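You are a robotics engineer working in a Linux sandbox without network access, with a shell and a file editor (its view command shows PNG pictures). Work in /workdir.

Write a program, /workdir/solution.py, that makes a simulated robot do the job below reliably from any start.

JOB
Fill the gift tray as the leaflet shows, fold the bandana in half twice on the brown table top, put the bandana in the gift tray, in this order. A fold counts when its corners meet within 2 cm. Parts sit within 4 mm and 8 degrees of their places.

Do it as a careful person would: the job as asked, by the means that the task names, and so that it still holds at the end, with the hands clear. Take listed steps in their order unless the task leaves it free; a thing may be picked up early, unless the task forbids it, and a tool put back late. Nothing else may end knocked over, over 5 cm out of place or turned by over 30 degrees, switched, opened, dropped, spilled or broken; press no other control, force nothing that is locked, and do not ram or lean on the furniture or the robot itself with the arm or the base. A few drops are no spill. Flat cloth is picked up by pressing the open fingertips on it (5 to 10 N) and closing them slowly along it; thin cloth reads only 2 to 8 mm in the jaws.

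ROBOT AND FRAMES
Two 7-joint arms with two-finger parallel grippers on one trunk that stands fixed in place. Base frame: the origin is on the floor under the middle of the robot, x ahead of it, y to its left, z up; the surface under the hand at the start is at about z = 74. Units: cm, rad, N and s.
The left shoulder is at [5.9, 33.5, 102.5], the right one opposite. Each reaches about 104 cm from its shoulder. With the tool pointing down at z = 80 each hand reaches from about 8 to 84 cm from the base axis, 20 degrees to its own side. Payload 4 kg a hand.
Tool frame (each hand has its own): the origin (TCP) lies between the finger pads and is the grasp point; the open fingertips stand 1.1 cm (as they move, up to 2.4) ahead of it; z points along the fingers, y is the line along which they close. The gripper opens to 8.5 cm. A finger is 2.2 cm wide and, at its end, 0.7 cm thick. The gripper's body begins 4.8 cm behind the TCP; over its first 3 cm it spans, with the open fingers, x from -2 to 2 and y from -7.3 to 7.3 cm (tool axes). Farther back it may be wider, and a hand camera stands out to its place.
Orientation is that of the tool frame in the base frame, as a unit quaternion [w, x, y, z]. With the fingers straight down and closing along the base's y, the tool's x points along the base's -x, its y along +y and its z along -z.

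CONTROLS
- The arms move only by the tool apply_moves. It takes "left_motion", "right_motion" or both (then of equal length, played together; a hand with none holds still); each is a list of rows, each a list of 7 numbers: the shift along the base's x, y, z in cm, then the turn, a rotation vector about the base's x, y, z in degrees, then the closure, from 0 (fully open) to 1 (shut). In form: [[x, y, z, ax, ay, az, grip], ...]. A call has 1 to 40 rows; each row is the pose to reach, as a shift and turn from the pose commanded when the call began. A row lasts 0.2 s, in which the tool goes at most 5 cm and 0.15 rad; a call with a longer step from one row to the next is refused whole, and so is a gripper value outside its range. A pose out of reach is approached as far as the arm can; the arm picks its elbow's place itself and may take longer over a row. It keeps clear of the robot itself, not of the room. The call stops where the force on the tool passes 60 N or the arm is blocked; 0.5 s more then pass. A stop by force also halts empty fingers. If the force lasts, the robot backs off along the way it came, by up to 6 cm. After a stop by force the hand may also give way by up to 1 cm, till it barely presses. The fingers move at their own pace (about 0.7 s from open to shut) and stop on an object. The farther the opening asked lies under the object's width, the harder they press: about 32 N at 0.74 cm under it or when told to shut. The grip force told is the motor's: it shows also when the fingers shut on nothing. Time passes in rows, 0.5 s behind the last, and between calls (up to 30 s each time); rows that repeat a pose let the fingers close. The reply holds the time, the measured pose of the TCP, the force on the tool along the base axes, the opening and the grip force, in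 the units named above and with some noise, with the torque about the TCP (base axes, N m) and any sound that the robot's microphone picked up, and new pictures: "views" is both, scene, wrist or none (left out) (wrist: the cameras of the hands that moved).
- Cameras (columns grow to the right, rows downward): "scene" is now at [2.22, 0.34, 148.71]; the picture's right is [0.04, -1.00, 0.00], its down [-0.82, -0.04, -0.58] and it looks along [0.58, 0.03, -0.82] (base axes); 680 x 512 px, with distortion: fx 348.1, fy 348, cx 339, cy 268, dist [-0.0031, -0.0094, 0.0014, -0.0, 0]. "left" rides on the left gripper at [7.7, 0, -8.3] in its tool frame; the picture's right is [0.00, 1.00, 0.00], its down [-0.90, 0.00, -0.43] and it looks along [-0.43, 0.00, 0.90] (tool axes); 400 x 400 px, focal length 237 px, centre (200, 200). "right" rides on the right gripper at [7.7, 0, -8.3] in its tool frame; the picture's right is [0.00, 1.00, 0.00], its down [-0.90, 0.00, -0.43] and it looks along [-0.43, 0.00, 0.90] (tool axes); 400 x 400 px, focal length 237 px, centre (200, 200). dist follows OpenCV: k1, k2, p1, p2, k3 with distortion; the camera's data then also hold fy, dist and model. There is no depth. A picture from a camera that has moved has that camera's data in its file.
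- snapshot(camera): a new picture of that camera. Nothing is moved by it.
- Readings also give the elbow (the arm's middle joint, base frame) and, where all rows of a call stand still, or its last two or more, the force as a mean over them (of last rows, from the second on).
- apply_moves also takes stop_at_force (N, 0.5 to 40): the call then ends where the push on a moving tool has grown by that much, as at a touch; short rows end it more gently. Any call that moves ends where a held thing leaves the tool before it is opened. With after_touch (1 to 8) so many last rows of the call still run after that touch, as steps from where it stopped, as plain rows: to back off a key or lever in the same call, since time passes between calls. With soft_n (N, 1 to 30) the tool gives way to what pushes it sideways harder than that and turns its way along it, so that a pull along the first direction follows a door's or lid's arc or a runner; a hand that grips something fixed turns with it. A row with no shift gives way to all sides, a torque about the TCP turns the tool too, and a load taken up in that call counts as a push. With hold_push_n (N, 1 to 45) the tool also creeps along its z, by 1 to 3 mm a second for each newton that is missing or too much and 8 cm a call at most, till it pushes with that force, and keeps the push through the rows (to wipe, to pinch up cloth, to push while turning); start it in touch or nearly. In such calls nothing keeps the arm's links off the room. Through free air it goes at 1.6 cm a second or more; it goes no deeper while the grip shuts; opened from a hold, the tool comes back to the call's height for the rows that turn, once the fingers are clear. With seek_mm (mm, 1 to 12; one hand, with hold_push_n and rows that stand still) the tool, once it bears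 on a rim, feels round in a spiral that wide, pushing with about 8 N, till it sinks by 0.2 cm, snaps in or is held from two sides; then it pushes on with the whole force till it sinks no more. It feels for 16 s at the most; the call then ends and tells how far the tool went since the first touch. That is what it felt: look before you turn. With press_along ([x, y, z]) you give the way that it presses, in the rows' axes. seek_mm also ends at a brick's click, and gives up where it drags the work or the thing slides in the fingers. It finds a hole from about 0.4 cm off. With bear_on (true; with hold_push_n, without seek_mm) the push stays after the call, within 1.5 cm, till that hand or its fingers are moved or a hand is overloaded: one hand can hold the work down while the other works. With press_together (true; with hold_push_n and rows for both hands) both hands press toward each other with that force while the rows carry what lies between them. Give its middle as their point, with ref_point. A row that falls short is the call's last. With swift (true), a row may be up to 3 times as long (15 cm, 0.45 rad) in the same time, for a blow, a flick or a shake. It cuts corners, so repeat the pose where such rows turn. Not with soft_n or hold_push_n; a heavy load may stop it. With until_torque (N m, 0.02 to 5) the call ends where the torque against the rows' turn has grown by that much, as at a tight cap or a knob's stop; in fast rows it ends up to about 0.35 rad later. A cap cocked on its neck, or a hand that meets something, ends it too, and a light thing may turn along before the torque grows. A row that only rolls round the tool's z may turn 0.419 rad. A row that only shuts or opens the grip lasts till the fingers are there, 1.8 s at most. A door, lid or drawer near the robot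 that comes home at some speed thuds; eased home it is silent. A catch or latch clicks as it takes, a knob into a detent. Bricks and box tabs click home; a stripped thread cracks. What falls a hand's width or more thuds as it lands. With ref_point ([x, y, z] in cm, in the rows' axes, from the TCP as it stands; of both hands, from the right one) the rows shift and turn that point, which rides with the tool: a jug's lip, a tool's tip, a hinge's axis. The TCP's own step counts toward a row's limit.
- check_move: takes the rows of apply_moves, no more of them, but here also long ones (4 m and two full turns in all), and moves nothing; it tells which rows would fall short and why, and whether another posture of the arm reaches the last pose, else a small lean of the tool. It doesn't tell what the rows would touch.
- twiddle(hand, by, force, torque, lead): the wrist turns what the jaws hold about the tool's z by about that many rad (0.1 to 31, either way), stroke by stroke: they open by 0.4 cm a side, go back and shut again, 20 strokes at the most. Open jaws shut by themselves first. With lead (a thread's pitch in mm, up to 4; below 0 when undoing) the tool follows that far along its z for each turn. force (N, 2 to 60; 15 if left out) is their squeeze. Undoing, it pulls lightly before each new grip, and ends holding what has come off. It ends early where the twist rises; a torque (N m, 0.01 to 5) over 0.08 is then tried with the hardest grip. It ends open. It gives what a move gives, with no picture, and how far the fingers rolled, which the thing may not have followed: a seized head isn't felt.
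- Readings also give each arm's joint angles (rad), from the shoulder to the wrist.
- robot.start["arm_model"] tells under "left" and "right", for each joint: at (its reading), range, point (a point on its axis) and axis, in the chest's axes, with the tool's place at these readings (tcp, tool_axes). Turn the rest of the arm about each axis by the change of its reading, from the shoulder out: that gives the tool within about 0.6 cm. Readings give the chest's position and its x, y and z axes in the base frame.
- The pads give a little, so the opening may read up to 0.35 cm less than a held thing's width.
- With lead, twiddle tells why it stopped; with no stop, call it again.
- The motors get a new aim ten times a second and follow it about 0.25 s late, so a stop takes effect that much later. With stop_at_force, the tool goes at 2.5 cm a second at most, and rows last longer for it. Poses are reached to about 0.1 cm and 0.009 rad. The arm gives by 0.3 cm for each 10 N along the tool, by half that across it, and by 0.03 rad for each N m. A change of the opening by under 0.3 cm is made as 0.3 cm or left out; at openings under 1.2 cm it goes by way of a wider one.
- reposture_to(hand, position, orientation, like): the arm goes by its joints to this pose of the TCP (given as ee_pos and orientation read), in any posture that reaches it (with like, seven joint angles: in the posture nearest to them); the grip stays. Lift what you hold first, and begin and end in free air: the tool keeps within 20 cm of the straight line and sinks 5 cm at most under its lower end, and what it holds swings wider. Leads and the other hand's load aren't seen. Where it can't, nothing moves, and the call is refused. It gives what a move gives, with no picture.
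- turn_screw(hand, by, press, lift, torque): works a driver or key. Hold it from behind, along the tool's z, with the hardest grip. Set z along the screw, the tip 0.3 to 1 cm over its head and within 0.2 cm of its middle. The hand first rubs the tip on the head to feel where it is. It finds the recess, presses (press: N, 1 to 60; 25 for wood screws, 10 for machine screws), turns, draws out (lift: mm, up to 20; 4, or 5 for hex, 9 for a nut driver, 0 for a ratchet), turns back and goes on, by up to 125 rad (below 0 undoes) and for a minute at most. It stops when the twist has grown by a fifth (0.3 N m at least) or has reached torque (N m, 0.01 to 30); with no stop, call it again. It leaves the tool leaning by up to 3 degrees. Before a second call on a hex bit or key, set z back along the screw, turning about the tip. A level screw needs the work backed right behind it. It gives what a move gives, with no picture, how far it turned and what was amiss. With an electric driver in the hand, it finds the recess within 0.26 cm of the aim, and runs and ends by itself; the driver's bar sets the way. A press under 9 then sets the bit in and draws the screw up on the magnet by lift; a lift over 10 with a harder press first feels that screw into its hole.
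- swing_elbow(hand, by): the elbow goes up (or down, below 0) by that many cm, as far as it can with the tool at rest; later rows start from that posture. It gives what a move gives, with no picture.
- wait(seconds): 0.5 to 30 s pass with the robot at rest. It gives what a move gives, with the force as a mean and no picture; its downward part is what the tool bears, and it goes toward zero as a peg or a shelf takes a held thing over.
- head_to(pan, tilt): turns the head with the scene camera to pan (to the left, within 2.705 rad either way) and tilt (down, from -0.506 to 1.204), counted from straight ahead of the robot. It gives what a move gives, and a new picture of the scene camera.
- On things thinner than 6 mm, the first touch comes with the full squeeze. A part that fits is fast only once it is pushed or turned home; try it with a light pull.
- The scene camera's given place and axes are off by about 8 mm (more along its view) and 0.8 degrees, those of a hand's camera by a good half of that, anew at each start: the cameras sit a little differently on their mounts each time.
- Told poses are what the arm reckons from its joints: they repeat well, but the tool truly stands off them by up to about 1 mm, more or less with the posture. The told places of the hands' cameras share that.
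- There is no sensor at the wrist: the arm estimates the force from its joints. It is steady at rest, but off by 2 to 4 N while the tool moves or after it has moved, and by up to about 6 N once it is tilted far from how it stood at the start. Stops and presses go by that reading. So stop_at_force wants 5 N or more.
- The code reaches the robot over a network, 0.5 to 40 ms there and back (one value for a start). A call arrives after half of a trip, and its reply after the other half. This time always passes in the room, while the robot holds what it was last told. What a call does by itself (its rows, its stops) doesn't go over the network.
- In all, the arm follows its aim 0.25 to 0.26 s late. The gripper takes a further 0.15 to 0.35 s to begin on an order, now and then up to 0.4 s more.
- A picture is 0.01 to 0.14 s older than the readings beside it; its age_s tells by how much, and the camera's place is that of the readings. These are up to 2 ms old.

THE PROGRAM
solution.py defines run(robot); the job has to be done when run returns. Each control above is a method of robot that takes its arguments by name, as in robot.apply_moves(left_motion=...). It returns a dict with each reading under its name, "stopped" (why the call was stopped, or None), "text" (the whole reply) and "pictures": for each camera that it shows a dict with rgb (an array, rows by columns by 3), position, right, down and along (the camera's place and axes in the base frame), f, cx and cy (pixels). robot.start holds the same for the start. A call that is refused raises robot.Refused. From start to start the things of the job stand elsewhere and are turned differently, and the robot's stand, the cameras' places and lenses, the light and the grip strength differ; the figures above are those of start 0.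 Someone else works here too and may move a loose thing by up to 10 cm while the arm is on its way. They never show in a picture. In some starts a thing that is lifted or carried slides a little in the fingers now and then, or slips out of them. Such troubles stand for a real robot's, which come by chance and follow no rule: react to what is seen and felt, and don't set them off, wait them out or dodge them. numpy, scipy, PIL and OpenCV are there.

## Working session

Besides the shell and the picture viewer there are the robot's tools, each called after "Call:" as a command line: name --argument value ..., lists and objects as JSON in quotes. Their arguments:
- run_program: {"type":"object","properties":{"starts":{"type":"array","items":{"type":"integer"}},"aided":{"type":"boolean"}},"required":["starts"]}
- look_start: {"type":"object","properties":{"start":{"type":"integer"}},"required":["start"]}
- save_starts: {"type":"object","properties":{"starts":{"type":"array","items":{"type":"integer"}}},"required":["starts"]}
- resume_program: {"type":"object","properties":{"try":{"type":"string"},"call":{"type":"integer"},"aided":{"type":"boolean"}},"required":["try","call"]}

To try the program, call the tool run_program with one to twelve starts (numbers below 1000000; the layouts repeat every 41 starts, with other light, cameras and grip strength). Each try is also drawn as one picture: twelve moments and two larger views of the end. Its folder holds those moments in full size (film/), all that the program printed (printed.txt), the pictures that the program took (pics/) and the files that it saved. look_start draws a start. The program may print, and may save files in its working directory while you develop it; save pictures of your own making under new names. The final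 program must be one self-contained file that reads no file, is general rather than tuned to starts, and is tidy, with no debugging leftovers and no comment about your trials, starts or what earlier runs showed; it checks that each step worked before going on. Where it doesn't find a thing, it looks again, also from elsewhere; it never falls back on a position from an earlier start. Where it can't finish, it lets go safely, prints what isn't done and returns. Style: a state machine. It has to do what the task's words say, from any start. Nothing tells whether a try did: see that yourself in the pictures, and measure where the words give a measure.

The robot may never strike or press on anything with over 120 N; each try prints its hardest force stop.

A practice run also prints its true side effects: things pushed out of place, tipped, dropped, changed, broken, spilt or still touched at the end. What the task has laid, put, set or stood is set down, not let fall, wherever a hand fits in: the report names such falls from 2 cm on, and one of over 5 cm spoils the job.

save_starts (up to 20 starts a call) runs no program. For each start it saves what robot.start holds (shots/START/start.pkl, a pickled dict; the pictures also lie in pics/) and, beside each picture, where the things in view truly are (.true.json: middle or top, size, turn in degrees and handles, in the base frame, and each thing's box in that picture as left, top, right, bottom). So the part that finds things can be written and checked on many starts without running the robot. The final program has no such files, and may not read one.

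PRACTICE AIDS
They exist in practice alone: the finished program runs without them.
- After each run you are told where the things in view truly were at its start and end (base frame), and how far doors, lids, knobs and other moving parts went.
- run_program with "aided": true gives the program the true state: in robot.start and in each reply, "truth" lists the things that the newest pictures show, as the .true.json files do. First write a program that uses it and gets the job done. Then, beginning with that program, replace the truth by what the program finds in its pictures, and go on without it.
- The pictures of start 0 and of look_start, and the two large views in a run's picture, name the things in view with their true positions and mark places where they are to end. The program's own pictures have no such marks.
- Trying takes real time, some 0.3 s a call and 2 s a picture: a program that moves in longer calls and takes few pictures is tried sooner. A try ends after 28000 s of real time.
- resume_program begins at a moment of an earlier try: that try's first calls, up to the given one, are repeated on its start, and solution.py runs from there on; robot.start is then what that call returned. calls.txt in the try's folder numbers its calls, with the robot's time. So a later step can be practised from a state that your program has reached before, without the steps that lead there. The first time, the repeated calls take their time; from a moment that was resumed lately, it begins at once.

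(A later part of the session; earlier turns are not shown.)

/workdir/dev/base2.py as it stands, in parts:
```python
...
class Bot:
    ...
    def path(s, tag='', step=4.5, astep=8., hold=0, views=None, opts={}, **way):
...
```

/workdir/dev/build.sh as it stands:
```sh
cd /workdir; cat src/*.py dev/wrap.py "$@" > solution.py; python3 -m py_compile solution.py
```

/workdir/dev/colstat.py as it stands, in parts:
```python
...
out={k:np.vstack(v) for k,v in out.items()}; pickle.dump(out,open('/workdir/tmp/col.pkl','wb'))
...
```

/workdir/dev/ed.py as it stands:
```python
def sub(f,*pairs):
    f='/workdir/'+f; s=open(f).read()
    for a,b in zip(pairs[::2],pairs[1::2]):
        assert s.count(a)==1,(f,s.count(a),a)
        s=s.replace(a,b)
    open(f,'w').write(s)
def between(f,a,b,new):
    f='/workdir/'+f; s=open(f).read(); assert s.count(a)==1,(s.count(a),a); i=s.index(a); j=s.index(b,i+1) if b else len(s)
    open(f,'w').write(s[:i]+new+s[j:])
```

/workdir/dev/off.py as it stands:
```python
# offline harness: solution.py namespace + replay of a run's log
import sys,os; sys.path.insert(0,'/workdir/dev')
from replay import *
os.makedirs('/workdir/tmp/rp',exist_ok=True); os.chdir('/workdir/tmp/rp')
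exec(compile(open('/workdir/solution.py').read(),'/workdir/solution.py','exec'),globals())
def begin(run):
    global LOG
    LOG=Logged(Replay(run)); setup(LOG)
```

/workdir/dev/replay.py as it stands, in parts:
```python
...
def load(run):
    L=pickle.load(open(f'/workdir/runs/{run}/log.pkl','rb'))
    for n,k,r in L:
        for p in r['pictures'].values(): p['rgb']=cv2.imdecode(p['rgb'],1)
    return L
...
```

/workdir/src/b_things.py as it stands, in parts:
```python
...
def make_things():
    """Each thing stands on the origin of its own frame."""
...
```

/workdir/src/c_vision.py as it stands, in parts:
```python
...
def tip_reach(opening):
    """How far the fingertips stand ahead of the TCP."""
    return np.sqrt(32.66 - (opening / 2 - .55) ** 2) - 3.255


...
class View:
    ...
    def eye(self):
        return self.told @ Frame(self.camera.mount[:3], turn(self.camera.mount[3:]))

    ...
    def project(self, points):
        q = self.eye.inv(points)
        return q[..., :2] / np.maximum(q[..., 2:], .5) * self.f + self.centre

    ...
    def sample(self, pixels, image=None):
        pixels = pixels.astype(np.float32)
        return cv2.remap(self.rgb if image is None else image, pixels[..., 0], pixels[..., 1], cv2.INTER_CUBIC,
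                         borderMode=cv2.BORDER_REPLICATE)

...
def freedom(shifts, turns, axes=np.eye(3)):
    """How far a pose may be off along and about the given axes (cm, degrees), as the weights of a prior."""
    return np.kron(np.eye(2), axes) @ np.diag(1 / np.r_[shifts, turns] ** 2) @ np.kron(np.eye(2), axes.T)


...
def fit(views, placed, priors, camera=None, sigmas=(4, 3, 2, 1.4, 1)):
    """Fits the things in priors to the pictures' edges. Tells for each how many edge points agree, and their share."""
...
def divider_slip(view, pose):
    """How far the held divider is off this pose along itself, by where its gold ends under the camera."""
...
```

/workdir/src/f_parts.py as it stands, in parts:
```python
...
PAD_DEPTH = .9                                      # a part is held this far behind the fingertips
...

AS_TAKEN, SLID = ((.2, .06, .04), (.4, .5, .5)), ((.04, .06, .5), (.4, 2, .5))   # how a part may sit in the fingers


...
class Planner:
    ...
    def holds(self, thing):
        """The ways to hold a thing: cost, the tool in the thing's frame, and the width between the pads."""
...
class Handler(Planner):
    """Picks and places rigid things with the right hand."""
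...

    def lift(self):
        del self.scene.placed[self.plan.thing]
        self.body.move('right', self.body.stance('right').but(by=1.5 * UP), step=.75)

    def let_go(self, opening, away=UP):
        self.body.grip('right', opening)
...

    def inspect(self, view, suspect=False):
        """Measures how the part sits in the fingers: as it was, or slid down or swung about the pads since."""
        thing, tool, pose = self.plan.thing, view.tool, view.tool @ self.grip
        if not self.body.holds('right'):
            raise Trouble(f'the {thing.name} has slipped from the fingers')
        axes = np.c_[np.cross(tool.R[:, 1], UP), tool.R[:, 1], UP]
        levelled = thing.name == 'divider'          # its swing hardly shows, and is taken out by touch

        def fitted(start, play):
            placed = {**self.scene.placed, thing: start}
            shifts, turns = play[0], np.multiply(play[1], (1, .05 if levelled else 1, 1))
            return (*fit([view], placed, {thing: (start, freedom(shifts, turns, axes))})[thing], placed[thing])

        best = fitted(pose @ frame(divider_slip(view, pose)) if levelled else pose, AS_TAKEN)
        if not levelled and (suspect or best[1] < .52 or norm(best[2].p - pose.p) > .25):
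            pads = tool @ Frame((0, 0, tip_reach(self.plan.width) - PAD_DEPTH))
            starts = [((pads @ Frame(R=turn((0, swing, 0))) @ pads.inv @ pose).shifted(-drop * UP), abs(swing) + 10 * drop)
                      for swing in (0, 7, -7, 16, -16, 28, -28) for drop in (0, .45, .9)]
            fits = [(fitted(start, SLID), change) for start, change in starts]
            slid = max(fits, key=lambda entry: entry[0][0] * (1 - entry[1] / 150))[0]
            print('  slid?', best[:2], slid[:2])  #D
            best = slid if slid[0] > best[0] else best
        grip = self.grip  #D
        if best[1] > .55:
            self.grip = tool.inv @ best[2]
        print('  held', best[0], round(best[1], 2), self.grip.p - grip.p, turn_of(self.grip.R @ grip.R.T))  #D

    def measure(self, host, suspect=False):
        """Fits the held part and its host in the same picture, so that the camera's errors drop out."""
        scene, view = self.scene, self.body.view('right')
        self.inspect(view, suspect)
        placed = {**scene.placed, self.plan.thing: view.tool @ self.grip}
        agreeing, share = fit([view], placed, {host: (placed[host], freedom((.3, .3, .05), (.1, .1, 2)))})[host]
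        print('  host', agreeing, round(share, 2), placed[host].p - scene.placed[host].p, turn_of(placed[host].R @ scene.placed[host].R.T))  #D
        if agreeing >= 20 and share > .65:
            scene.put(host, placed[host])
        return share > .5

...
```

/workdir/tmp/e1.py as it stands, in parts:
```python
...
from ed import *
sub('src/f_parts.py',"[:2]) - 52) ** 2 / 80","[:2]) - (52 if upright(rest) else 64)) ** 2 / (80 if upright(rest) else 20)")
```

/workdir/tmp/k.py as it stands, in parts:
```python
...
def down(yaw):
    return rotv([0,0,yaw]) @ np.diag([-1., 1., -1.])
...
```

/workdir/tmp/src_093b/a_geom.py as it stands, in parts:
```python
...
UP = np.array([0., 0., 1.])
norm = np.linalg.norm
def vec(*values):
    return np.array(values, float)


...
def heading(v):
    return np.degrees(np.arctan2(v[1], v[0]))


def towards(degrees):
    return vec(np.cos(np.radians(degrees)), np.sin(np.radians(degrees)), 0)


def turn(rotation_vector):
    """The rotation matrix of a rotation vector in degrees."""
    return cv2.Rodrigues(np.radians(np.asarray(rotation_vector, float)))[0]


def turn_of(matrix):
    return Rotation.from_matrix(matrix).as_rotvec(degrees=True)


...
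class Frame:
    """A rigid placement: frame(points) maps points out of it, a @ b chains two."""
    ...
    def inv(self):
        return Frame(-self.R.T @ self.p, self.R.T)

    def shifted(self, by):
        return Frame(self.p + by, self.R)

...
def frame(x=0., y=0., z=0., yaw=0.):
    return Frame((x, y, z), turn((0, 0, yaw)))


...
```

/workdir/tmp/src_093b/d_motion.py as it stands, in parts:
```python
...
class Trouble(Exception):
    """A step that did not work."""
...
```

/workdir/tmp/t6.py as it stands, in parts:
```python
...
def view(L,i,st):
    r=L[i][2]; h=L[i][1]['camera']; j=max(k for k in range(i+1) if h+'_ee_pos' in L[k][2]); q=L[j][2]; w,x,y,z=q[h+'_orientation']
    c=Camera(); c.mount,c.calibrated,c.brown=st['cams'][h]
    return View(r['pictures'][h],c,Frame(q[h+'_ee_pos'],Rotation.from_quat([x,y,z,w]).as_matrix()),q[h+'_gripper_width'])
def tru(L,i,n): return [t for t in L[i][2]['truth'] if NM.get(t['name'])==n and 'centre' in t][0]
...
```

```bash
cd /workdir && cat tmp/t6.py; ls runs | tail -30 | tr '\n' ' '; cat > tmp/g3.py <<'E'
# changes of a held part in the fingers between consecutive pictures (truth), in level/vertical axes
import sys,glob,re; sys.path.insert(0,'/workdir/tmp')
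from t6 import *
def tool(q): w,x,y,z=q['right_orientation']; return Frame(q['right_ee_pos'],Rotation.from_quat([x,y,z,w]).as_matrix())
for run in sys.argv[1:]:
    L=load(run); lines=open(f'/workdir/runs/{run}/calls.log').read().split('\n'); n=0; name=None; took=None; snap=None; first=False
    for l in lines:
        if l[:1].isdigit():
            n=int(l.split()[0])
            if 'snaps' in l: snap=n
        if l.startswith('STATE take_part'): name=l[16:].rsplit(' ',1)[0]
        if l.startswith('  take ['):
            try: took=tool(L[n][2]).inv(tru(L,snap,name)['centre']); first=True
            except Exception: took=None
        if l.startswith('  held') and took is not None:
            try: t=tru(L,snap,name)
            except IndexError: continue
            T=tool([r for _,_,r in L[:snap+1] if 'right_ee_pos' in r][-1]); now=T.inv(t['centre']); d=T.R@(now-took); ax=np.c_[np.cross(T.R[:,1],UP),T.R[:,1],UP]
            e=ax.T@d
            if norm(e[[0,2]])>(.14 if first else .08) and name!='divider': print(run,name,snap,'F' if first else ' ',e,'tilt',t.get('tilt'),'fingers',ax.T@T.R[:,2],l[6:38])
            took=now; first=False
E
python3 tmp/g3.py $(ls runs | grep -E '^(110|111|112|113)_') 2>&1 | tail -70
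```

```text
import sys; sys.path.insert(0,'/workdir/dev')
from off import *
def view(L,i,st):
    r=L[i][2]; h=L[i][1]['camera']; j=max(k for k in range(i+1) if h+'_ee_pos' in L[k][2]); q=L[j][2]; w,x,y,z=q[h+'_orientation']
    c=Camera(); c.mount,c.calibrated,c.brown=st['cams'][h]
    return View(r['pictures'][h],c,Frame(q[h+'_ee_pos'],Rotation.from_quat([x,y,z,w]).as_matrix()),q[h+'_gripper_width'])
def tru(L,i,n): return [t for t in L[i][2]['truth'] if NM.get(t['name'])==n and 'centre' in t][0]
def overlay(v,placed,things,k=3):
    im=cv2.resize(np.clip(v.rgb,0,255).astype(np.uint8)[:,:,::-1],None,fx=k,fy=k,interpolation=cv2.INTER_CUBIC).copy()
    for t in things:
        m=Match(v,t,placed,1)
        if m.count:
            for p,q,w in zip(v.project(placed[t](m.points)),m.pixels,m.weights):
                cv2.circle(im,tuple(np.round((p+.5)*k-.5).astype(int).tolist()),2,(0,255,0) if w>.2 and norm(p-q)<1.3 else (0,0,255),-1)
    return im
if __name__=='__main__':
    run=sys.argv[1]; L=load(run); S=pickle.load(open(f'/workdir/runs/{run}/states.pkl','rb')); T=make_things(); ims=[]
    for i in map(int,sys.argv[2:]):
        st=S[max(k for k in S if k<=i)]; v=view(L,i,st); t,d=tru(L,i,'tray'),tru(L,i,'divider')
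        placed={T['tray']:Frame(*st['placed']['tray']),T['divider']:frame(*d['centre'][:2],d['centre'][2]-1.8,d['yaw'])}
        placed[T['tray']].p[:2]=t['centre'][:2]
        r=fit([v],placed,{T['tray']:(placed[T['tray']],freedom((.3,.3,.05),(.1,.1,2))),T['divider']:(placed[T['divider']],freedom((.2,.2,.04),(.4,.4,1)))})
        print(i,st['cams']['right'][0],list(r.values()),'tray',placed[T['tray']].p,round(heading(placed[T['tray']].R[:,0]),2),t['centre'],t['yaw'],'div',placed[T['divider']].p,round(heading(placed[T['divider']].R[:,0]),2),d['centre'],d['yaw'],d['tilt'])
        ims.append(overlay(v,placed,list(placed),2))
    cv2.imwrite('/workdir/tmp/m.png',np.hstack(ims[:2]))
093_start66 094_start55 095_start55 096_start55 097_start55 098_start55 099_start55 100_start55 101_start55 102_start55 103_start55 104_start55 105_start55 106_start55 107_start55 108_start55 109_start55 110_start103 110_start47 111_start111 111_start41 111_start74 111_start99 112_start10 112_start11 112_start12 112_start13 112_start15 112_start16 113_start16 110_start103 pot 173   [-0.09  0.06 -0.  ] tilt 0 fingers [-0.  0. -1.]  33 0.89 [ 0.03 -0.01 -0.01] [-0
110_start47 green 121 F [ 0.14 -0.07 -0.03] tilt 0 fingers [-0.  0. -1.]  30 0.81 [-0.01 -0.    0.12] [-0
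110_start47 pink 153 F [-0.03  0.01 -0.3 ] tilt 1 fingers [-0.  0. -1.]  44 0.9 [ 0.21 -0.01 -0.  ] [ 0.
111_start111 yellow 71   [ 0.04  0.04 -0.08] tilt 0 fingers [ 0. -0. -1.]  37 1.0 [-0.   -0.04  0.01] [-0.
111_start111 pink 119   [-0.   -0.01  0.09] tilt 1 fingers [-0.18  0.   -0.98]  33 0.92 [-0.01 -0.03 -0.  ] [-0
111_start111 pot 150   [-0.02  0.03 -0.08] tilt 180 fingers [-0.18  0.   -0.98]  35 0.92 [ 0.01 -0.02 -0.01] [-0
111_start41 green 95 F [-0.16 -0.15 -0.  ] tilt 0 fingers [ 0.  0. -1.]  46 0.98 [ 0.13 -0.06  0.  ] [-0
111_start41 green 97   [0.08 0.14 0.04] tilt 0 fingers [ 0.01  0.   -1.  ]  47 1.0 [-0.01 -0.01 -0.01] [ 0.
111_start41 pot 145   [-0.06 -0.03  0.05] tilt 0 fingers [-0. -0. -1.]  33 0.87 [ 0.02 -0.03  0.  ] [-0
111_start41 gold ring 170   [-0.08  0.02 -0.05] tilt 0 fingers [-0. -0. -1.]  32 0.82 [ 0.03  0.02 -0.  ] [ 0
111_start74 insert 45 F [ 0.03  0.18 -0.27] tilt 0 fingers [-0.  0. -1.]  201 0.83 [0.27 0.04 0.12] [0.04
111_start74 green 76 F [-0.08 -0.12 -0.13] tilt 1 fingers [ 0. -0. -1.]  41 0.87 [0.13 0.06 0.01] [0.13 
111_start74 silver ring 156 F [ 0.08  0.01 -0.22] tilt 0 fingers [-0.01 -0.   -1.  ]  34 0.83 [ 0.1  -0.02  0.01] [-0
111_start99 yellow 83   [-0.1   0.01 -0.02] tilt 0 fingers [ 0.01 -0.   -1.  ]  47 0.98 [ 0.04 -0.03 -0.  ] [-0
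111_start99 blue 115   [ 0.   -0.05 -0.1 ] tilt 0 fingers [ 0.01 -0.   -1.  ]  31 0.89 [ 0.03  0.01 -0.  ] [ 0
112_start10 blue 92 F [-0.06 -0.11 -1.16] tilt 2 fingers [-0. -0. -1.]  24 0.63 [ 0.02 -0.03  0.  ] [-0
112_start10 pink 120 F [ 0.15 -0.05 -0.23] tilt 1 fingers [-0.  0. -1.]  31 0.84 [-0.02 -0.08 -0.01] [-0
112_start10 pot 136 F [ 0.06 -0.04 -1.11] tilt 1 fingers [-0.  0. -1.]  38 0.97 [-0.   -0.01  1.21] [-0
112_start10 pot 138   [-0.08 -0.08  0.01] tilt 1 fingers [ 0.01  0.   -1.  ]  35 0.88 [-0.04 -0.02 -0.  ] [-0
112_start10 silver ring 170   [ 0.   -0.05 -0.08] tilt 0 fingers [-0.  0. -1.]  34 0.87 [ 0.01  0.02 -0.  ] [ 0
112_start11 yellow 61   [ 0.07  0.06 -0.05] tilt 0 fingers [ 0.01 -0.   -1.  ]  34 0.94 [-0.02  0.03  0.  ] [ 0
112_start11 green 75 F [-0.04 -0.06 -0.51] tilt 2 fingers [-0.17  0.   -0.99]  25 0.68 [ 0.23 -0.01  0.05] [-0
112_start11 green 102 F [-0.15 -0.1  -0.32] tilt 0 fingers [ 0.  0. -1.]  26 0.72 [0.09 0.04 0.  ] [ 0.05
112_start12 yellow 61   [ 0.09 -0.03  0.02] tilt 1 fingers [ 0.01 -0.   -1.  ]  39 0.98 [-0.04  0.01 -0.  ] [ 0
113_start16 blue 66 F [ 0.08  0.03 -0.47] tilt 1 fingers [-0. -0. -1.]  35 0.73 [0.2  0.03 0.  ] [0.   
113_start16 blue 73   [0.09 0.03 0.05] tilt 1 fingers [-0. -0. -1.]  44 0.86 [-0.01  0.01 -0.24] [ 0
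113_start16 blue 78   [-0.03 -0.04 -0.09] tilt 2 fingers [ 0.02  0.   -1.  ]  45 0.88 [-0.    0.   -0.14] [ 0
113_start16 pink 130   [-0.09  0.02  0.05] tilt 1 fingers [ 0.  0. -1.]  33 0.92 [0.06 0.   0.  ] [ 0.11
```

```bash
cd /workdir && cat > tmp/g4.py <<'E'
import sys,re,numpy as np,collections
D=collections.defaultdict(list)
for run in sys.argv[1:]:
    first=False
    for l in open(f'/workdir/runs/{run}/calls.log'):
        if l.startswith('STATE take_part'): name=l[16:].rsplit(' ',1)[0]
        if l.startswith('  take ['): first=True
        if l.startswith('  held') and first:
            v=[float(x) for x in re.findall(r'-?\d+\.?\d*',l)]; D[name].append((v[2],v[1],v[4])); first=False
for n,v in D.items(): print(n,' '.join('%.2f/%.0f'%(a,100*b)+('z%.2f'%c if abs(c)>.06 else '') for a,b,c in v))
E
python3 tmp/g4.py $(ls runs | grep -E '^(110|111|112|113)_')
```

```text
divider -0.01/89 0.07/100 0.01/100 0.06/75 -0.00/100 0.17/82 -0.04/100 0.10/100 -0.09/94 0.18/97 0.06/100 -0.12/98 -0.26/98
insert -0.17/89 0.05/88 0.03/87 0.06/75 0.27/83z0.12 -0.02/86 -0.02/81 -0.15/85 0.04/85 -0.24/81 0.03/81 -0.05/82
yellow -0.17/83z-0.07 0.07/70 0.10/92 0.14/98 0.04/96 0.00/89 -0.02/95 0.09/92 0.03/97 0.13/96 -0.10/86 -0.01/83 -0.08/98 0.03/94 -0.00/97
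green -0.16/86 -0.01/81z0.12 -0.11/97 0.13/98 0.13/87 -0.06/83 0.07/87 0.23/68 0.09/72 -0.04/100 -0.17/85 -0.09/91 0.05/86
blue 0.36/81z-0.29 -0.01/70 0.05/76 -0.09/86 0.06/97 0.12/96 -0.06/91 0.02/63 -0.11/93 0.05/97 -0.12/91 -0.22/88 0.06/76 0.20/73
pink -0.02/73 0.21/90 -0.05/94 0.09/89 0.07/97 0.07/87 -0.02/84 0.02/76 0.20/98 -0.13/74 0.11/96 0.01/72 -0.00/97 -0.04/89
pot -0.02/95 0.09/92 -0.03/92 0.01/86 0.01/81 0.01/92 -0.00/97z1.21 0.02/89 -0.03/84 -0.08/84 -0.10/82 -0.00/89
gold ring -0.23/85z0.18 -0.02/73 -0.01/85 0.09/85 0.03/66 -0.03/87 -0.10/76 0.04/90 0.08/83 0.02/80 -0.01/73 -0.00/78
silver ring -0.03/83 0.03/80 -0.07/85 -0.02/90 0.10/83 0.04/71 -0.11/78 -0.04/90 0.04/80 0.02/90 -0.02/85 -0.01/93
```

```bash
cd /workdir && python3 - <<'E'
import sys; sys.path.insert(0,'dev')
from ed import *
sub('src/f_parts.py',
"""AS_TAKEN, SLID = ((.2, .06, .04), (.4, .5, .5)), ((.04, .06, .5), (.4, 2, .5))   # how a part may sit in the fingers
""",
"""# How far a gripped part may be off (cm, degrees) while it still stands, and once it hangs and may have slid down.
STANDING, HANGING = ((.2, .06, .04), (.4, .5, .5)), ((.03, .06, .5), (.4, 1.5, .5))
""",
"""    def lift(self):
        del self.scene.placed[self.plan.thing]
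""",
"""    def lift(self):
        \"\"\"One picture can't tell a part that is off sideways from one that has slid down, so it is measured before it hangs.\"\"\"
        del self.scene.placed[self.plan.thing]
        self.inspect(self.body.view('right'), STANDING)
""")
between('src/f_parts.py','    def inspect(self, view, suspect=False):','    def measure(self, host',
'''    def inspect(self, view, play=HANGING, suspect=False):
        """Measures how the part sits in the fingers: as it was, or slid down or swung about the pads since."""
        thing, tool, pose = self.plan.thing, view.tool, view.tool @ self.grip
        if not self.body.holds('right'):
            raise Trouble(f'the {thing.name} has slipped from the fingers')
        if thing.name == 'divider':                 # its swing and its height hardly show, and are found by touch
            pose, play = pose @ frame(divider_slip(view, pose)), (STANDING[0], (.4, .03, .5))
        weights = freedom(*play, np.c_[np.cross(tool.R[:, 1], UP), tool.R[:, 1], UP])
        pads = tool @ Frame((0, 0, tip_reach(self.plan.width) - PAD_DEPTH))

        def fitted(swing, drop):
            placed = {**self.scene.placed, thing: (pads @ Frame(R=turn((0, swing, 0))) @ pads.inv @ pose).shifted(-drop * UP)}
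            agreeing, share = fit([view], placed, {thing: (placed[thing], weights)})[thing]
            return agreeing * share * (1 - abs(swing) / 100 - abs(drop) / 10), share, placed[thing]

        drops = (0, .35, .7, 1.05, 1.4) if play is HANGING else (0,)
        fits = [fitted(0, drop) for drop in drops]
        if play is HANGING and (suspect or max(share for _, share, _ in fits) < .65):
            fits += [fitted(swing, drop) for swing in (0, 7, -7, 16, -16, 28, -28) for drop in (-.4,) + drops]
        _, share, found = max(fits, key=lambda entry: entry[0])
        grip = self.grip  #D
        if share > .55:
            self.grip = tool.inv @ found
        print('  held', round(_), round(share, 2), self.grip.p - grip.p, turn_of(self.grip.R @ grip.R.T))  #D
        if play is HANGING and norm(self.grip.p - grip.p) > .2: print('! slid in hand', thing.name, self.grip.p - grip.p, round(share, 2))  #D

''')
sub('src/f_parts.py',"        self.inspect(view, suspect)\n","        self.inspect(view, suspect=suspect)\n")
E
cat dev/ed.py; sh dev/build.sh dev/e_job.py; cat > tmp/g5.py <<'E'
# new inspect on old pictures, starting from the true grip at the take
import sys,glob,re; sys.path.insert(0,'/workdir/tmp')
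from t6 import *
import t6,off,io,contextlib,types
def tool(q): w,x,y,z=q['right_orientation']; return Frame(q['right_ee_pos'],Rotation.from_quat([x,y,z,w]).as_matrix())
T=make_things(); HH={'divider':1.8,'insert':3.3,'pot':1.6,'gold ring':.73,'silver ring':.73}
def pose_of(t,n): return frame(*t['centre'][:2],t['centre'][2]-HH.get(n,2.5),t['yaw'])
for run in sys.argv[1:]:
    L=load(run); S=pickle.load(open(f'/workdir/runs/{run}/states.pkl','rb')); lines=open(f'/workdir/runs/{run}/calls.log').read().split('\n'); n=0; name=None; took=None; snap=None; out=[]
    for l in lines:
        if l[:1].isdigit():
            n=int(l.split()[0])
            if 'snaps' in l: snap=n
        if l.startswith('STATE take_part'): name=l[16:].rsplit(' ',1)[0]
        if l.startswith('  take ['):
            try:
                t=tru(L,snap,name); took=tool(L[n][2]).inv@pose_of(t,name); width=L[n][2]['right_gripper_width']+.1
                if t.get('tilt',0)>3: took=None
                else: c=tool(L[n][2]).inv(t['centre'])
            except Exception: took=None
        if l.startswith('  held') and took is not None and name!='divider':
            try: t=tru(L,snap,name)
            except IndexError: continue
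            st=S[max(k for k in S if k<=snap)]; v=view(L,snap,st)
            H=Handler.__new__(Handler); H.plan=types.SimpleNamespace(thing=T[name],width=width); H.body=types.SimpleNamespace(holds=lambda h:True)
            H.scene=types.SimpleNamespace(placed={T[k]:Frame(*p) for k,p in st['placed'].items() if k!=name})
            g=took; h=HH.get(name,2.5); g=g.shifted((0,-g(h*UP)[1],0)); H.grip=g
            with contextlib.redirect_stdout(io.StringIO()) as f: H.inspect(v)
            out.append('%s %.2f/%.2f(%s)'%(name[:4],-(v.tool.R@(H.grip(h*UP)-g(h*UP)))[2],-(v.tool.R@(v.tool.inv(t['centre'])-c))[2],f.getvalue().split()[2])); took=None
    print(run,*out)
E
python3 tmp/g5.py $(ls runs | grep -E '^(110|111|112|113)_') 2>&1 | tail -30
```

```text
def sub(f,*pairs):
    f='/workdir/'+f; s=open(f).read()
    for a,b in zip(pairs[::2],pairs[1::2]):
        assert s.count(a)==1,(f,s.count(a),a)
        s=s.replace(a,b)
    open(f,'w').write(s)
def between(f,a,b,new):
    f='/workdir/'+f; s=open(f).read(); assert s.count(a)==1,(s.count(a),a); i=s.index(a); j=s.index(b,i+1) if b else len(s)
    open(f,'w').write(s[:i]+new+s[j:])
110_start103 inse -0.22/-0.06(0.71) yell -0.32/0.00(0.82) gree -0.18/-0.00(0.71) blue 0.01/0.01(0.79) blue -0.28/0.03(0.73) pink -0.31/-0.04(0.93) pot -0.19/-0.06(0.81) gold -0.16/0.03(0.74) silv -0.18/-0.11(0.8)
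110_start47 inse 0.04/-0.03(0.9) yell 0.27/-0.03(0.89) gree 0.17/0.03(0.86) blue 0.26/-0.06(0.82) pink 0.55/0.30(0.88) pot 0.22/-0.02(0.7) gold 0.14/-0.07(0.76) silv 0.22/-0.07(0.8)
111_start111 inse 0.05/0.03(0.91) yell 0.16/-0.05(0.84) gree 0.20/-0.03(0.73) blue 0.13/-0.01(0.97) pink 0.26/0.03(0.97) gold 0.14/-0.06(0.88) silv 0.26/-0.08(0.76)
111_start41 inse -0.01/-0.01(0.74) yell 0.07/0.03(0.98) gree 0.14/0.00(0.88) blue -0.05/-0.01(0.94) pink 0.10/0.05(0.87) pot 0.01/0.00(0.92) gold -0.11/-0.09(0.9) silv -0.14/-0.05(0.98)
111_start74 inse 0.35/0.27(0.82) yell 0.23/-0.02(0.93) gree 0.35/0.13(0.95) blue 0.21/0.05(0.98) pink 0.14/0.04(0.95) pot 0.08/0.02(0.97) gold 0.07/-0.04(0.66) silv 0.18/0.22(0.82)
111_start99 inse -0.01/0.02(0.88) yell 0.28/-0.03(0.91) yell -0.26/-0.02(0.94) gree -0.11/0.04(0.86) blue -0.12/-0.05(0.89) pink -0.11/0.05(0.86) pot -0.19/-0.05(0.87) gold -0.06/-0.03(0.8) silv 0.16/-0.05(0.87)
112_start10 inse -0.06/-0.04(0.81) yell 0.23/0.01(0.81) gree 0.15/0.06(0.97) blue 1.32/1.16(0.98) pink 0.22/0.23(0.89) pot 1.39/1.11(0.92) gold 0.07/-0.11(0.69) silv 0.01/-0.06(0.88)
112_start11 inse -0.04/-0.05(0.85) yell -0.34/-0.01(0.83) gree 0.49/0.51(0.81) gree 0.38/0.32(0.97) blue 0.02/-0.06(0.93) pink -0.35/-0.05(0.92) pot -0.15/-0.01(0.84) gold -0.10/-0.03(0.92) silv -0.28/-0.05(0.9)
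112_start12 inse -0.02/0.03(0.85) yell 0.20/-0.03(1.0) gree 0.13/-0.06(0.89) blue 0.16/-0.06(0.84) pink 0.17/0.05(0.98) pot 0.14/-0.05(0.95) gold 0.14/-0.05(0.85) silv 0.10/-0.00(0.74)
112_start13 inse 0.06/-0.01(0.8) yell -0.34/-0.04(0.89) gree -0.15/-0.01(0.74) blue -0.10/-0.03(0.71) blue -0.24/0.04(0.84) pink -0.16/0.03(0.82) pot 0.00/-0.09(0.84) gold 0.00/-0.02(0.78) silv 0.03/-0.01(0.98)
112_start15 inse -0.06/-0.03(0.8) yell 0.01/-0.04(0.97) gree -0.17/-0.00(0.91) blue -0.10/0.00(0.88) pink 0.05/-0.01(0.97) pot -0.03/-0.03(0.87) gold -0.11/-0.07(0.85) silv -0.04/-0.05(0.88)
112_start16 inse -0.05/0.02(0.85)
113_start16 yell -0.32/-0.01(0.92) gree -0.13/0.03(0.79) blue 0.17/0.47(0.8) pink 0.01/0.03(0.97) pot -0.08/-0.06(0.9) gold -0.08/-0.07(0.78) silv -0.10/-0.07(0.9)
```

```bash
cd /workdir && grep -nE 'STATE|^!|stopp|left the' runs/111_start111/calls.log | sed -n '/pot/,$p' | head -20; grep -E '^(13[0-9]|14[0-9]|15[0-5]) |found pot' runs/111_start111/calls.log | cut -c1-150; cat > tmp/q1.py <<'E'
import sys; sys.path.insert(0,'/workdir/tmp')
from t6 import *
def crop(run,i,name,r=45,k=3):
    L=load(run); S=pickle.load(open(f'/workdir/runs/{run}/states.pkl','rb')); st=S[max([k for k in S if k<=i] or [min(S)])]; v=view(L,i,st); t=tru(L,i,name)
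    u=np.round(v.project(vec(*t['centre']))).astype(int)+r; im=np.pad(np.asarray(L[i][2]['pictures'][L[i][1]['camera']]['rgb'])[:,:,::-1],((r,r),(r,r),(0,0)))
    im=cv2.resize(im[u[1]-r:u[1]+r,u[0]-r:u[0]+r],None,fx=k,fy=k,interpolation=cv2.INTER_CUBIC).copy(); cv2.putText(im,f"{run[4:]} {i} t{t.get('tilt')}",(2,14),0,.5,(255,255,255),1); return im
if __name__=='__main__':
    name=sys.argv[1]; ims=[crop(a.split(':')[0],int(b),name) for a in sys.argv[2:] for b in a.split(':')[1].split(',')]
    ims+=[ims[0]*0]*(-len(ims)%4); cv2.imwrite('/workdir/tmp/m.png',np.vstack([np.hstack(ims[k:k+4]) for k in range(0,len(ims),4)]))
E
```

```text
258:STATE take_part pot 0
268:STATE seat_part pot 0
269:132 apply t234.5 r335  r[16] [ 82.97 -15.7   88.96] F[-0.6, -0.9, 1.4] w2.85 g0.0 q[0.5 1.1 0.1] stopped in row 4 (right hand): the held thing left the tool; the commanded pose is now the
270:seat_part: the right hand was stopped: stopped in row 4 (right hand): the held thing left the tool; the commanded pose is now the measured one
271:! seat_part pot the right hand was stopped: stopped in row 4 (right hand): the held thing left the tool; t
286:    raise Trouble(f'the {hand} hand was stopped: {stopped}')
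287:<run_path>.Trouble: the right hand was stopped: stopped in row 4 (right hand): the held thing left the tool; the commanded pose is now the measured one
288:STATE recover pot 0
296:STATE find_parts pot 0
300:STATE fetch_tray pot 0
301:STATE next_part pot 0
302:STATE take_part pot 1
313:STATE seat_part pot 1
324:153 apply t268.1 r375 stop_at_force=6 r[7] [ 67.56 -56.22  80.96] F[-0.7, 1.5, 2.5] w3.17 g17.6 q[0.6 0.9 0. ] stopped in row 7 (right hand): the force on the tool changed by as much as was asked; the 
328:STATE check_part pot 0
334:STATE next_part pot 1
335:STATE take_part gold ring 0
346:STATE seat_part gold ring 0
357:169 apply t292.9 r407 stop_at_force=6 r[12] [ 69.16 -59.74  80.9 ] F[-2.1, 2.4, 2.0] w2.56 g17.9 q[ 0.6  1.3 -0.1] stopped in row 12 (right hand): the force on the tool changed by as much as was asked; the
361:STATE check_part gold ring 0
  found pot 1809 0.97 145 1.0 [ 84.22 -13.85  74.01] -162.2
130 apply t232.2 r332  r[1] [ 83.63 -13.99  78.19] F[-0.5, 1.0, 1.4] w3.2 g18.0 q[0.5 0.9 0.1] 
131 apply t233.1 r333  r[2] [ 83.7  -13.94  79.72] F[1.3, 0.6, 0.7] w3.2 g17.2 q[0.5 1.  0.1] 
132 apply t234.5 r335  r[16] [ 82.97 -15.7   88.96] F[-0.6, -0.9, 1.4] w2.85 g0.0 q[0.5 1.1 0.1] stopped in row 4 (right hand): the held thing left th
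133 apply t235.6 r336  r[1] [ 82.97 -15.71  88.96] F[-0.6, -0.6, 1.9] w4.24 g0.1 q[0.5 1.1 0.1] 
134 apply t237.3 r338  r[6] [ 82.95 -15.74  95.94] F[-0.4, 3.6, -0.1] w4.24 g0.1 q[0.5 1.3 0. ] 
135 repos t238.1 r338 hand=lef[-0.44  0.33  0.84  1.71 -0.26  1.22  0.3 ] 
136 repos t242.0 r342 hand=rig[-0.42  0.33  0.86  1.72 -0.27  1.21  0.3 ] 
137 apply t244.5 r344  r[9] [ 55.97 -56.09  97.85] F[-2.5, 1.3, 1.2] w4.24 g0.0 q[ 0.7  1.4 -0.3] 
138 snaps t0.0 r344 camera=right 
139 apply t248.3 r347  r[12] [ 77.23 -17.12  90.03] F[-1.0, 2.1, 0.6] w4.24 g0.1 q[ 0.6  1.  -0.9] 
140 snaps t0.0 r348 camera=right 
  found pot 912 0.93 51 1.0 [ 75.59 -16.23  74.  ] 115.6
141 apply t252.8 r354  r[10] [ 74.18 -16.09  85.4 ] F[-0.2, 0.9, 1.1] w4.83 g0.2 q[ 0.5  1.1 -0.1] 
142 snaps t0.0 r354 camera=right 
143 apply t253.6 r355  r[1] [ 74.71 -16.2   82.58] F[-0.1, 0.2, 2.1] w4.83 g0.1 q[ 0.5  1.1 -0.1] 
144 apply t256.1 r357 stop_at_force=7 r[10] [ 75.21 -16.19  78.34] F[-1.5, -0.3, 3.5] w4.83 g0.0 q[ 0.5  1.  -0.1] 
145 apply t257.5 r358  r[1] [ 75.22 -16.18  78.38] F[-1.4, -0.3, 3.4] w3.17 g17.6 q[ 0.5  1.  -0.1] 
146 apply t258.4 r360  r[2] [ 75.19 -16.22  79.89] F[-0.9, 1.0, -1.6] w3.17 g17.8 q[ 0.5  1.1 -0.1] 
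147 apply t261.9 r364  r[15] [ 67.56 -56.1   86.59] F[-0.7, -0.9, 2.3] w3.17 g17.9 q[ 0.6  1.1 -0. ] 
148 snaps t0.0 r365 camera=right 
149 apply t263.1 r366  r[3] [ 67.54 -56.18  84.07] F[-0.2, 1.9, 2.2] w3.17 g18.2 q[0.6 1.  0. ] 
150 snaps t0.0 r367 camera=right 
151 apply t264.5 r369 stop_at_force=6 r[4] [ 67.52 -56.12  83.02] F[-0.2, 1.4, 3.3] w3.17 g17.9 q[0.6 1.  0. ] 
152 apply t266.2 r371 stop_at_force=6 r[6] [ 67.55 -56.25  82.16] F[-0.2, 1.0, 0.2] w3.17 g17.8 q[0.6 1.  0. ] 
153 apply t268.1 r375 stop_at_force=6 r[7] [ 67.56 -56.22  80.96] F[-0.7, 1.5, 2.5] w3.17 g17.6 q[0.6 0.9 0. ] stopped in row 7 (right hand): the forc
154 apply t269.2 r377  r[1] [ 67.56 -56.22  80.96] F[-0.8, 1.1, 2.0] w4.35 g0.0 q[0.6 0.9 0. ] 
155 apply t271.0 r378  r[6] [ 67.54 -56.15  87.96] F[-0.8, 2.2, 1.8] w4.35 g0.0 q[ 0.6  1.1 -0. ] 
```

```bash
cd /workdir && grep -nE 'snaps' runs/111_start111/calls.log | awk -F'[: ]' '$2>122 && $2<160{printf $2" "}'; python3 tmp/q1.py pot 111_start111:127,140,142,148,150,156 111_start41:145; ls runs/111_start111 | head
```

```text
125 127 138 140 142 148 150 156 158 calls.log
calls.txt
film
film.png
log.pkl
pics
printed.txt
solution.py
states.pkl
```

View /workdir/tmp/m.png

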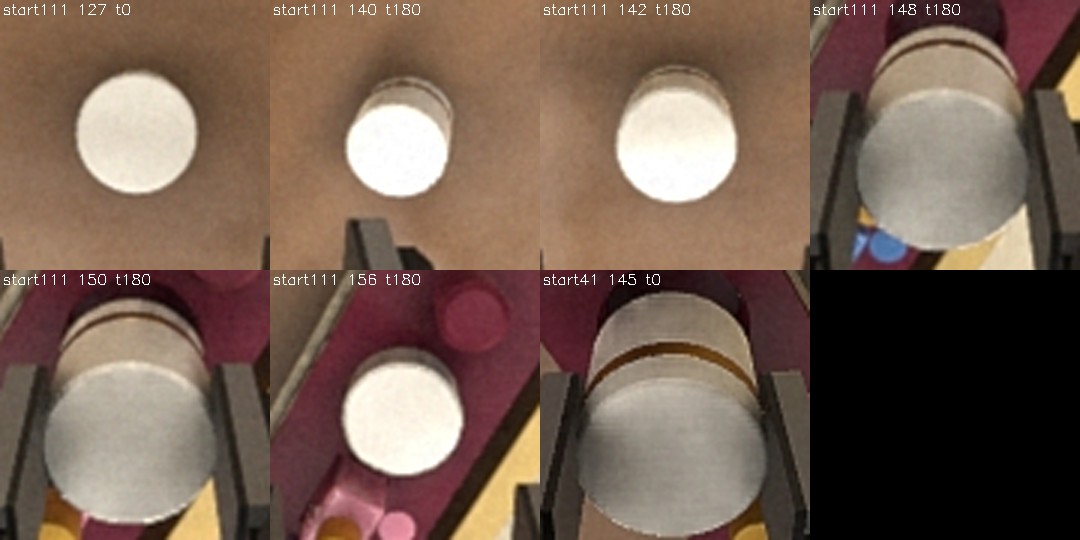

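```bash
cd /workdir && cat > tmp/q2.py <<'E'
import sys; sys.path.insert(0,'/workdir/tmp')
from t6 import *
T=make_things(); pot=T['pot']
for run,i in (('111_start111',148),('111_start111',150),('111_start111',140),('111_start41',145),('110_start103',173),('112_start10',138)):
    L=load(run); S=pickle.load(open(f'/workdir/runs/{run}/states.pkl','rb')); st=S[max(k for k in S if k<=i)]; v=view(L,i,st); t=tru(L,i,'pot')
    placed={pot:frame(*t['centre'][:2],t['centre'][2]-1.6)}; print(run,i,fit([v],placed,{pot:(placed[pot],freedom((.3,.3,.04),(.4,.4,.4)))})[pot])
    pose=placed[pot]; h=heading(pose.inv(v.eye.p)); zs=np.arange(.1,3.2,.1)
    g=np.array([[1.6*towards(h+a)+z*UP for z in zs] for a in range(-30,31,10)]); c=v.sample(v.project(pose(g))).mean(0)
    print(' '.join('%d'%x for x in c[:,2]))
print(' '.join('%.1f'%z for z in zs))
E
python3 tmp/q2.py
```

```text
111_start111 148 (np.int64(28), np.float64(0.7567567567567568))
118 96 72 56 56 73 99 118 130 132 131 130 129 129 129 130 131 130 130 130 130 130 129 130 130 132 138 151 163 167 164
111_start111 150 (np.int64(36), np.float64(0.9473684210526315))
94 109 116 118 112 99 78 58 50 59 81 103 118 125 126 126 126 127 128 129 129 129 130 131 132 132 133 134 135 137 146
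111_start111 140 (np.int64(51), np.float64(1.0))
88 93 98 100 99 95 91 88 87 87 92 97 104 111 118 121 124 126 128 129 130 130 130 131 131 132 134 139 146 157 173
111_start41 145 (np.int64(35), np.float64(0.8974358974358975))
60 87 94 93 92 92 93 94 95 97 98 100 101 101 101 103 106 109 111 98 58 23 16 31 75 112 119 118 120 122 124
110_start103 173 (np.int64(34), np.float64(0.8717948717948718))
72 91 101 103 104 106 108 112 115 119 121 123 123 123 124 126 129 132 133 118 81 41 28 50 97 134 144 145 146 147 146
112_start10 138 (np.int64(32), np.float64(0.8648648648648649))
60 86 98 99 98 98 99 100 102 104 105 107 108 109 110 111 113 116 115 97 58 31 28 47 87 120 126 127 127 127 127
0.1 0.2 0.3 0.4 0.5 0.6 0.7 0.8 0.9 1.0 1.1 1.2 1.3 1.4 1.5 1.6 1.7 1.8 1.9 2.0 2.1 2.2 2.3 2.4 2.5 2.6 2.7 2.8 2.9 3.0 3.1
```

```bash
cd /workdir && cat tmp/p1.py dev/replay.py; grep -n "def put_down" -A14 src/g_cloth.py
```

```text
import sys,time; sys.path.insert(0,'/workdir/tmp')
from t6 import *
run,key,snap=sys.argv[1],int(sys.argv[2]),int(sys.argv[3])
import off
L=load(run); S=pickle.load(open(f'/workdir/runs/{run}/states.pkl','rb')); print(list(S))
off.begin(run); off.state(run,key); sc,H=off.scene,off.J.handler
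off.body.reading={**[r for _,_,r in L[:snap] if 'right_ee_pos' in r][-1]}
v=view(L,snap,S[key]); T=sc.things
t=time.time(); sc.placed.pop(T['yellow'],None); print(sc.find(T['yellow'],[v],fallen=True), sc.update(v), time.time()-t)
for n in ('yellow','pink'):
    t=time.time(); p=H.choose(T[n]); print(n,p.goal.p,p.goal.R[:,2],time.time()-t)
    sc.placed[T[n]]=p.goal
    t=time.time(); p=H.choose(T[n]); print(n,p.goal.p,p.goal.R[:,2],time.time()-t)
import sys,os,pickle,cv2,numpy as np
class Done(Exception): pass
def load(run):
    L=pickle.load(open(f'/workdir/runs/{run}/log.pkl','rb'))
    for n,k,r in L:
        for p in r['pictures'].values(): p['rgb']=cv2.imdecode(p['rgb'],1)
    return L
class Replay:
    class Refused(Exception): pass
    def __init__(s,run): s.L=load(run); s.start=s.L[0][2]; s.i=0
    def __getattr__(s,name):
        def call(**kw):
            s.i+=1
            while s.i<len(s.L) and s.L[s.i][0]!=name and name=='snapshot': s.i+=1
            if s.i>=len(s.L): raise Done()
            if s.L[s.i][0]!=name: s.i-=1
            return s.L[s.i][2]
        return call
if __name__=='__main__':
    os.makedirs('/workdir/tmp/rp',exist_ok=True); os.chdir('/workdir/tmp/rp')
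    G={}; exec(compile(open('/workdir/solution.py').read(),'/workdir/solution.py','exec'),G)
    for r in sys.argv[1:]:
        G['run'](Replay(r)); print('==',r); print(''.join(l for l in open('calls.log') if not l[0].isdigit()))
438:    def put_down(self):
439-        """Lowers whatever the hands hold of the bandana, and lets go."""
440-        holding = [hand for hand in HANDS if self.body.asked[hand] == 0 and self.body.width(hand) > .12]
441-        if holding:
442-            self.body.go({hand: [self.body.stance(hand).but(z=TABLE + 3.5)] for hand in holding}, step=.5, stop_at_force=8)
443-            self.place = self.body.tool(holding[0]).p
444-        self.body.go({hand: [self.body.stance(hand).but(opening=2.4)] for hand in HANDS})
```

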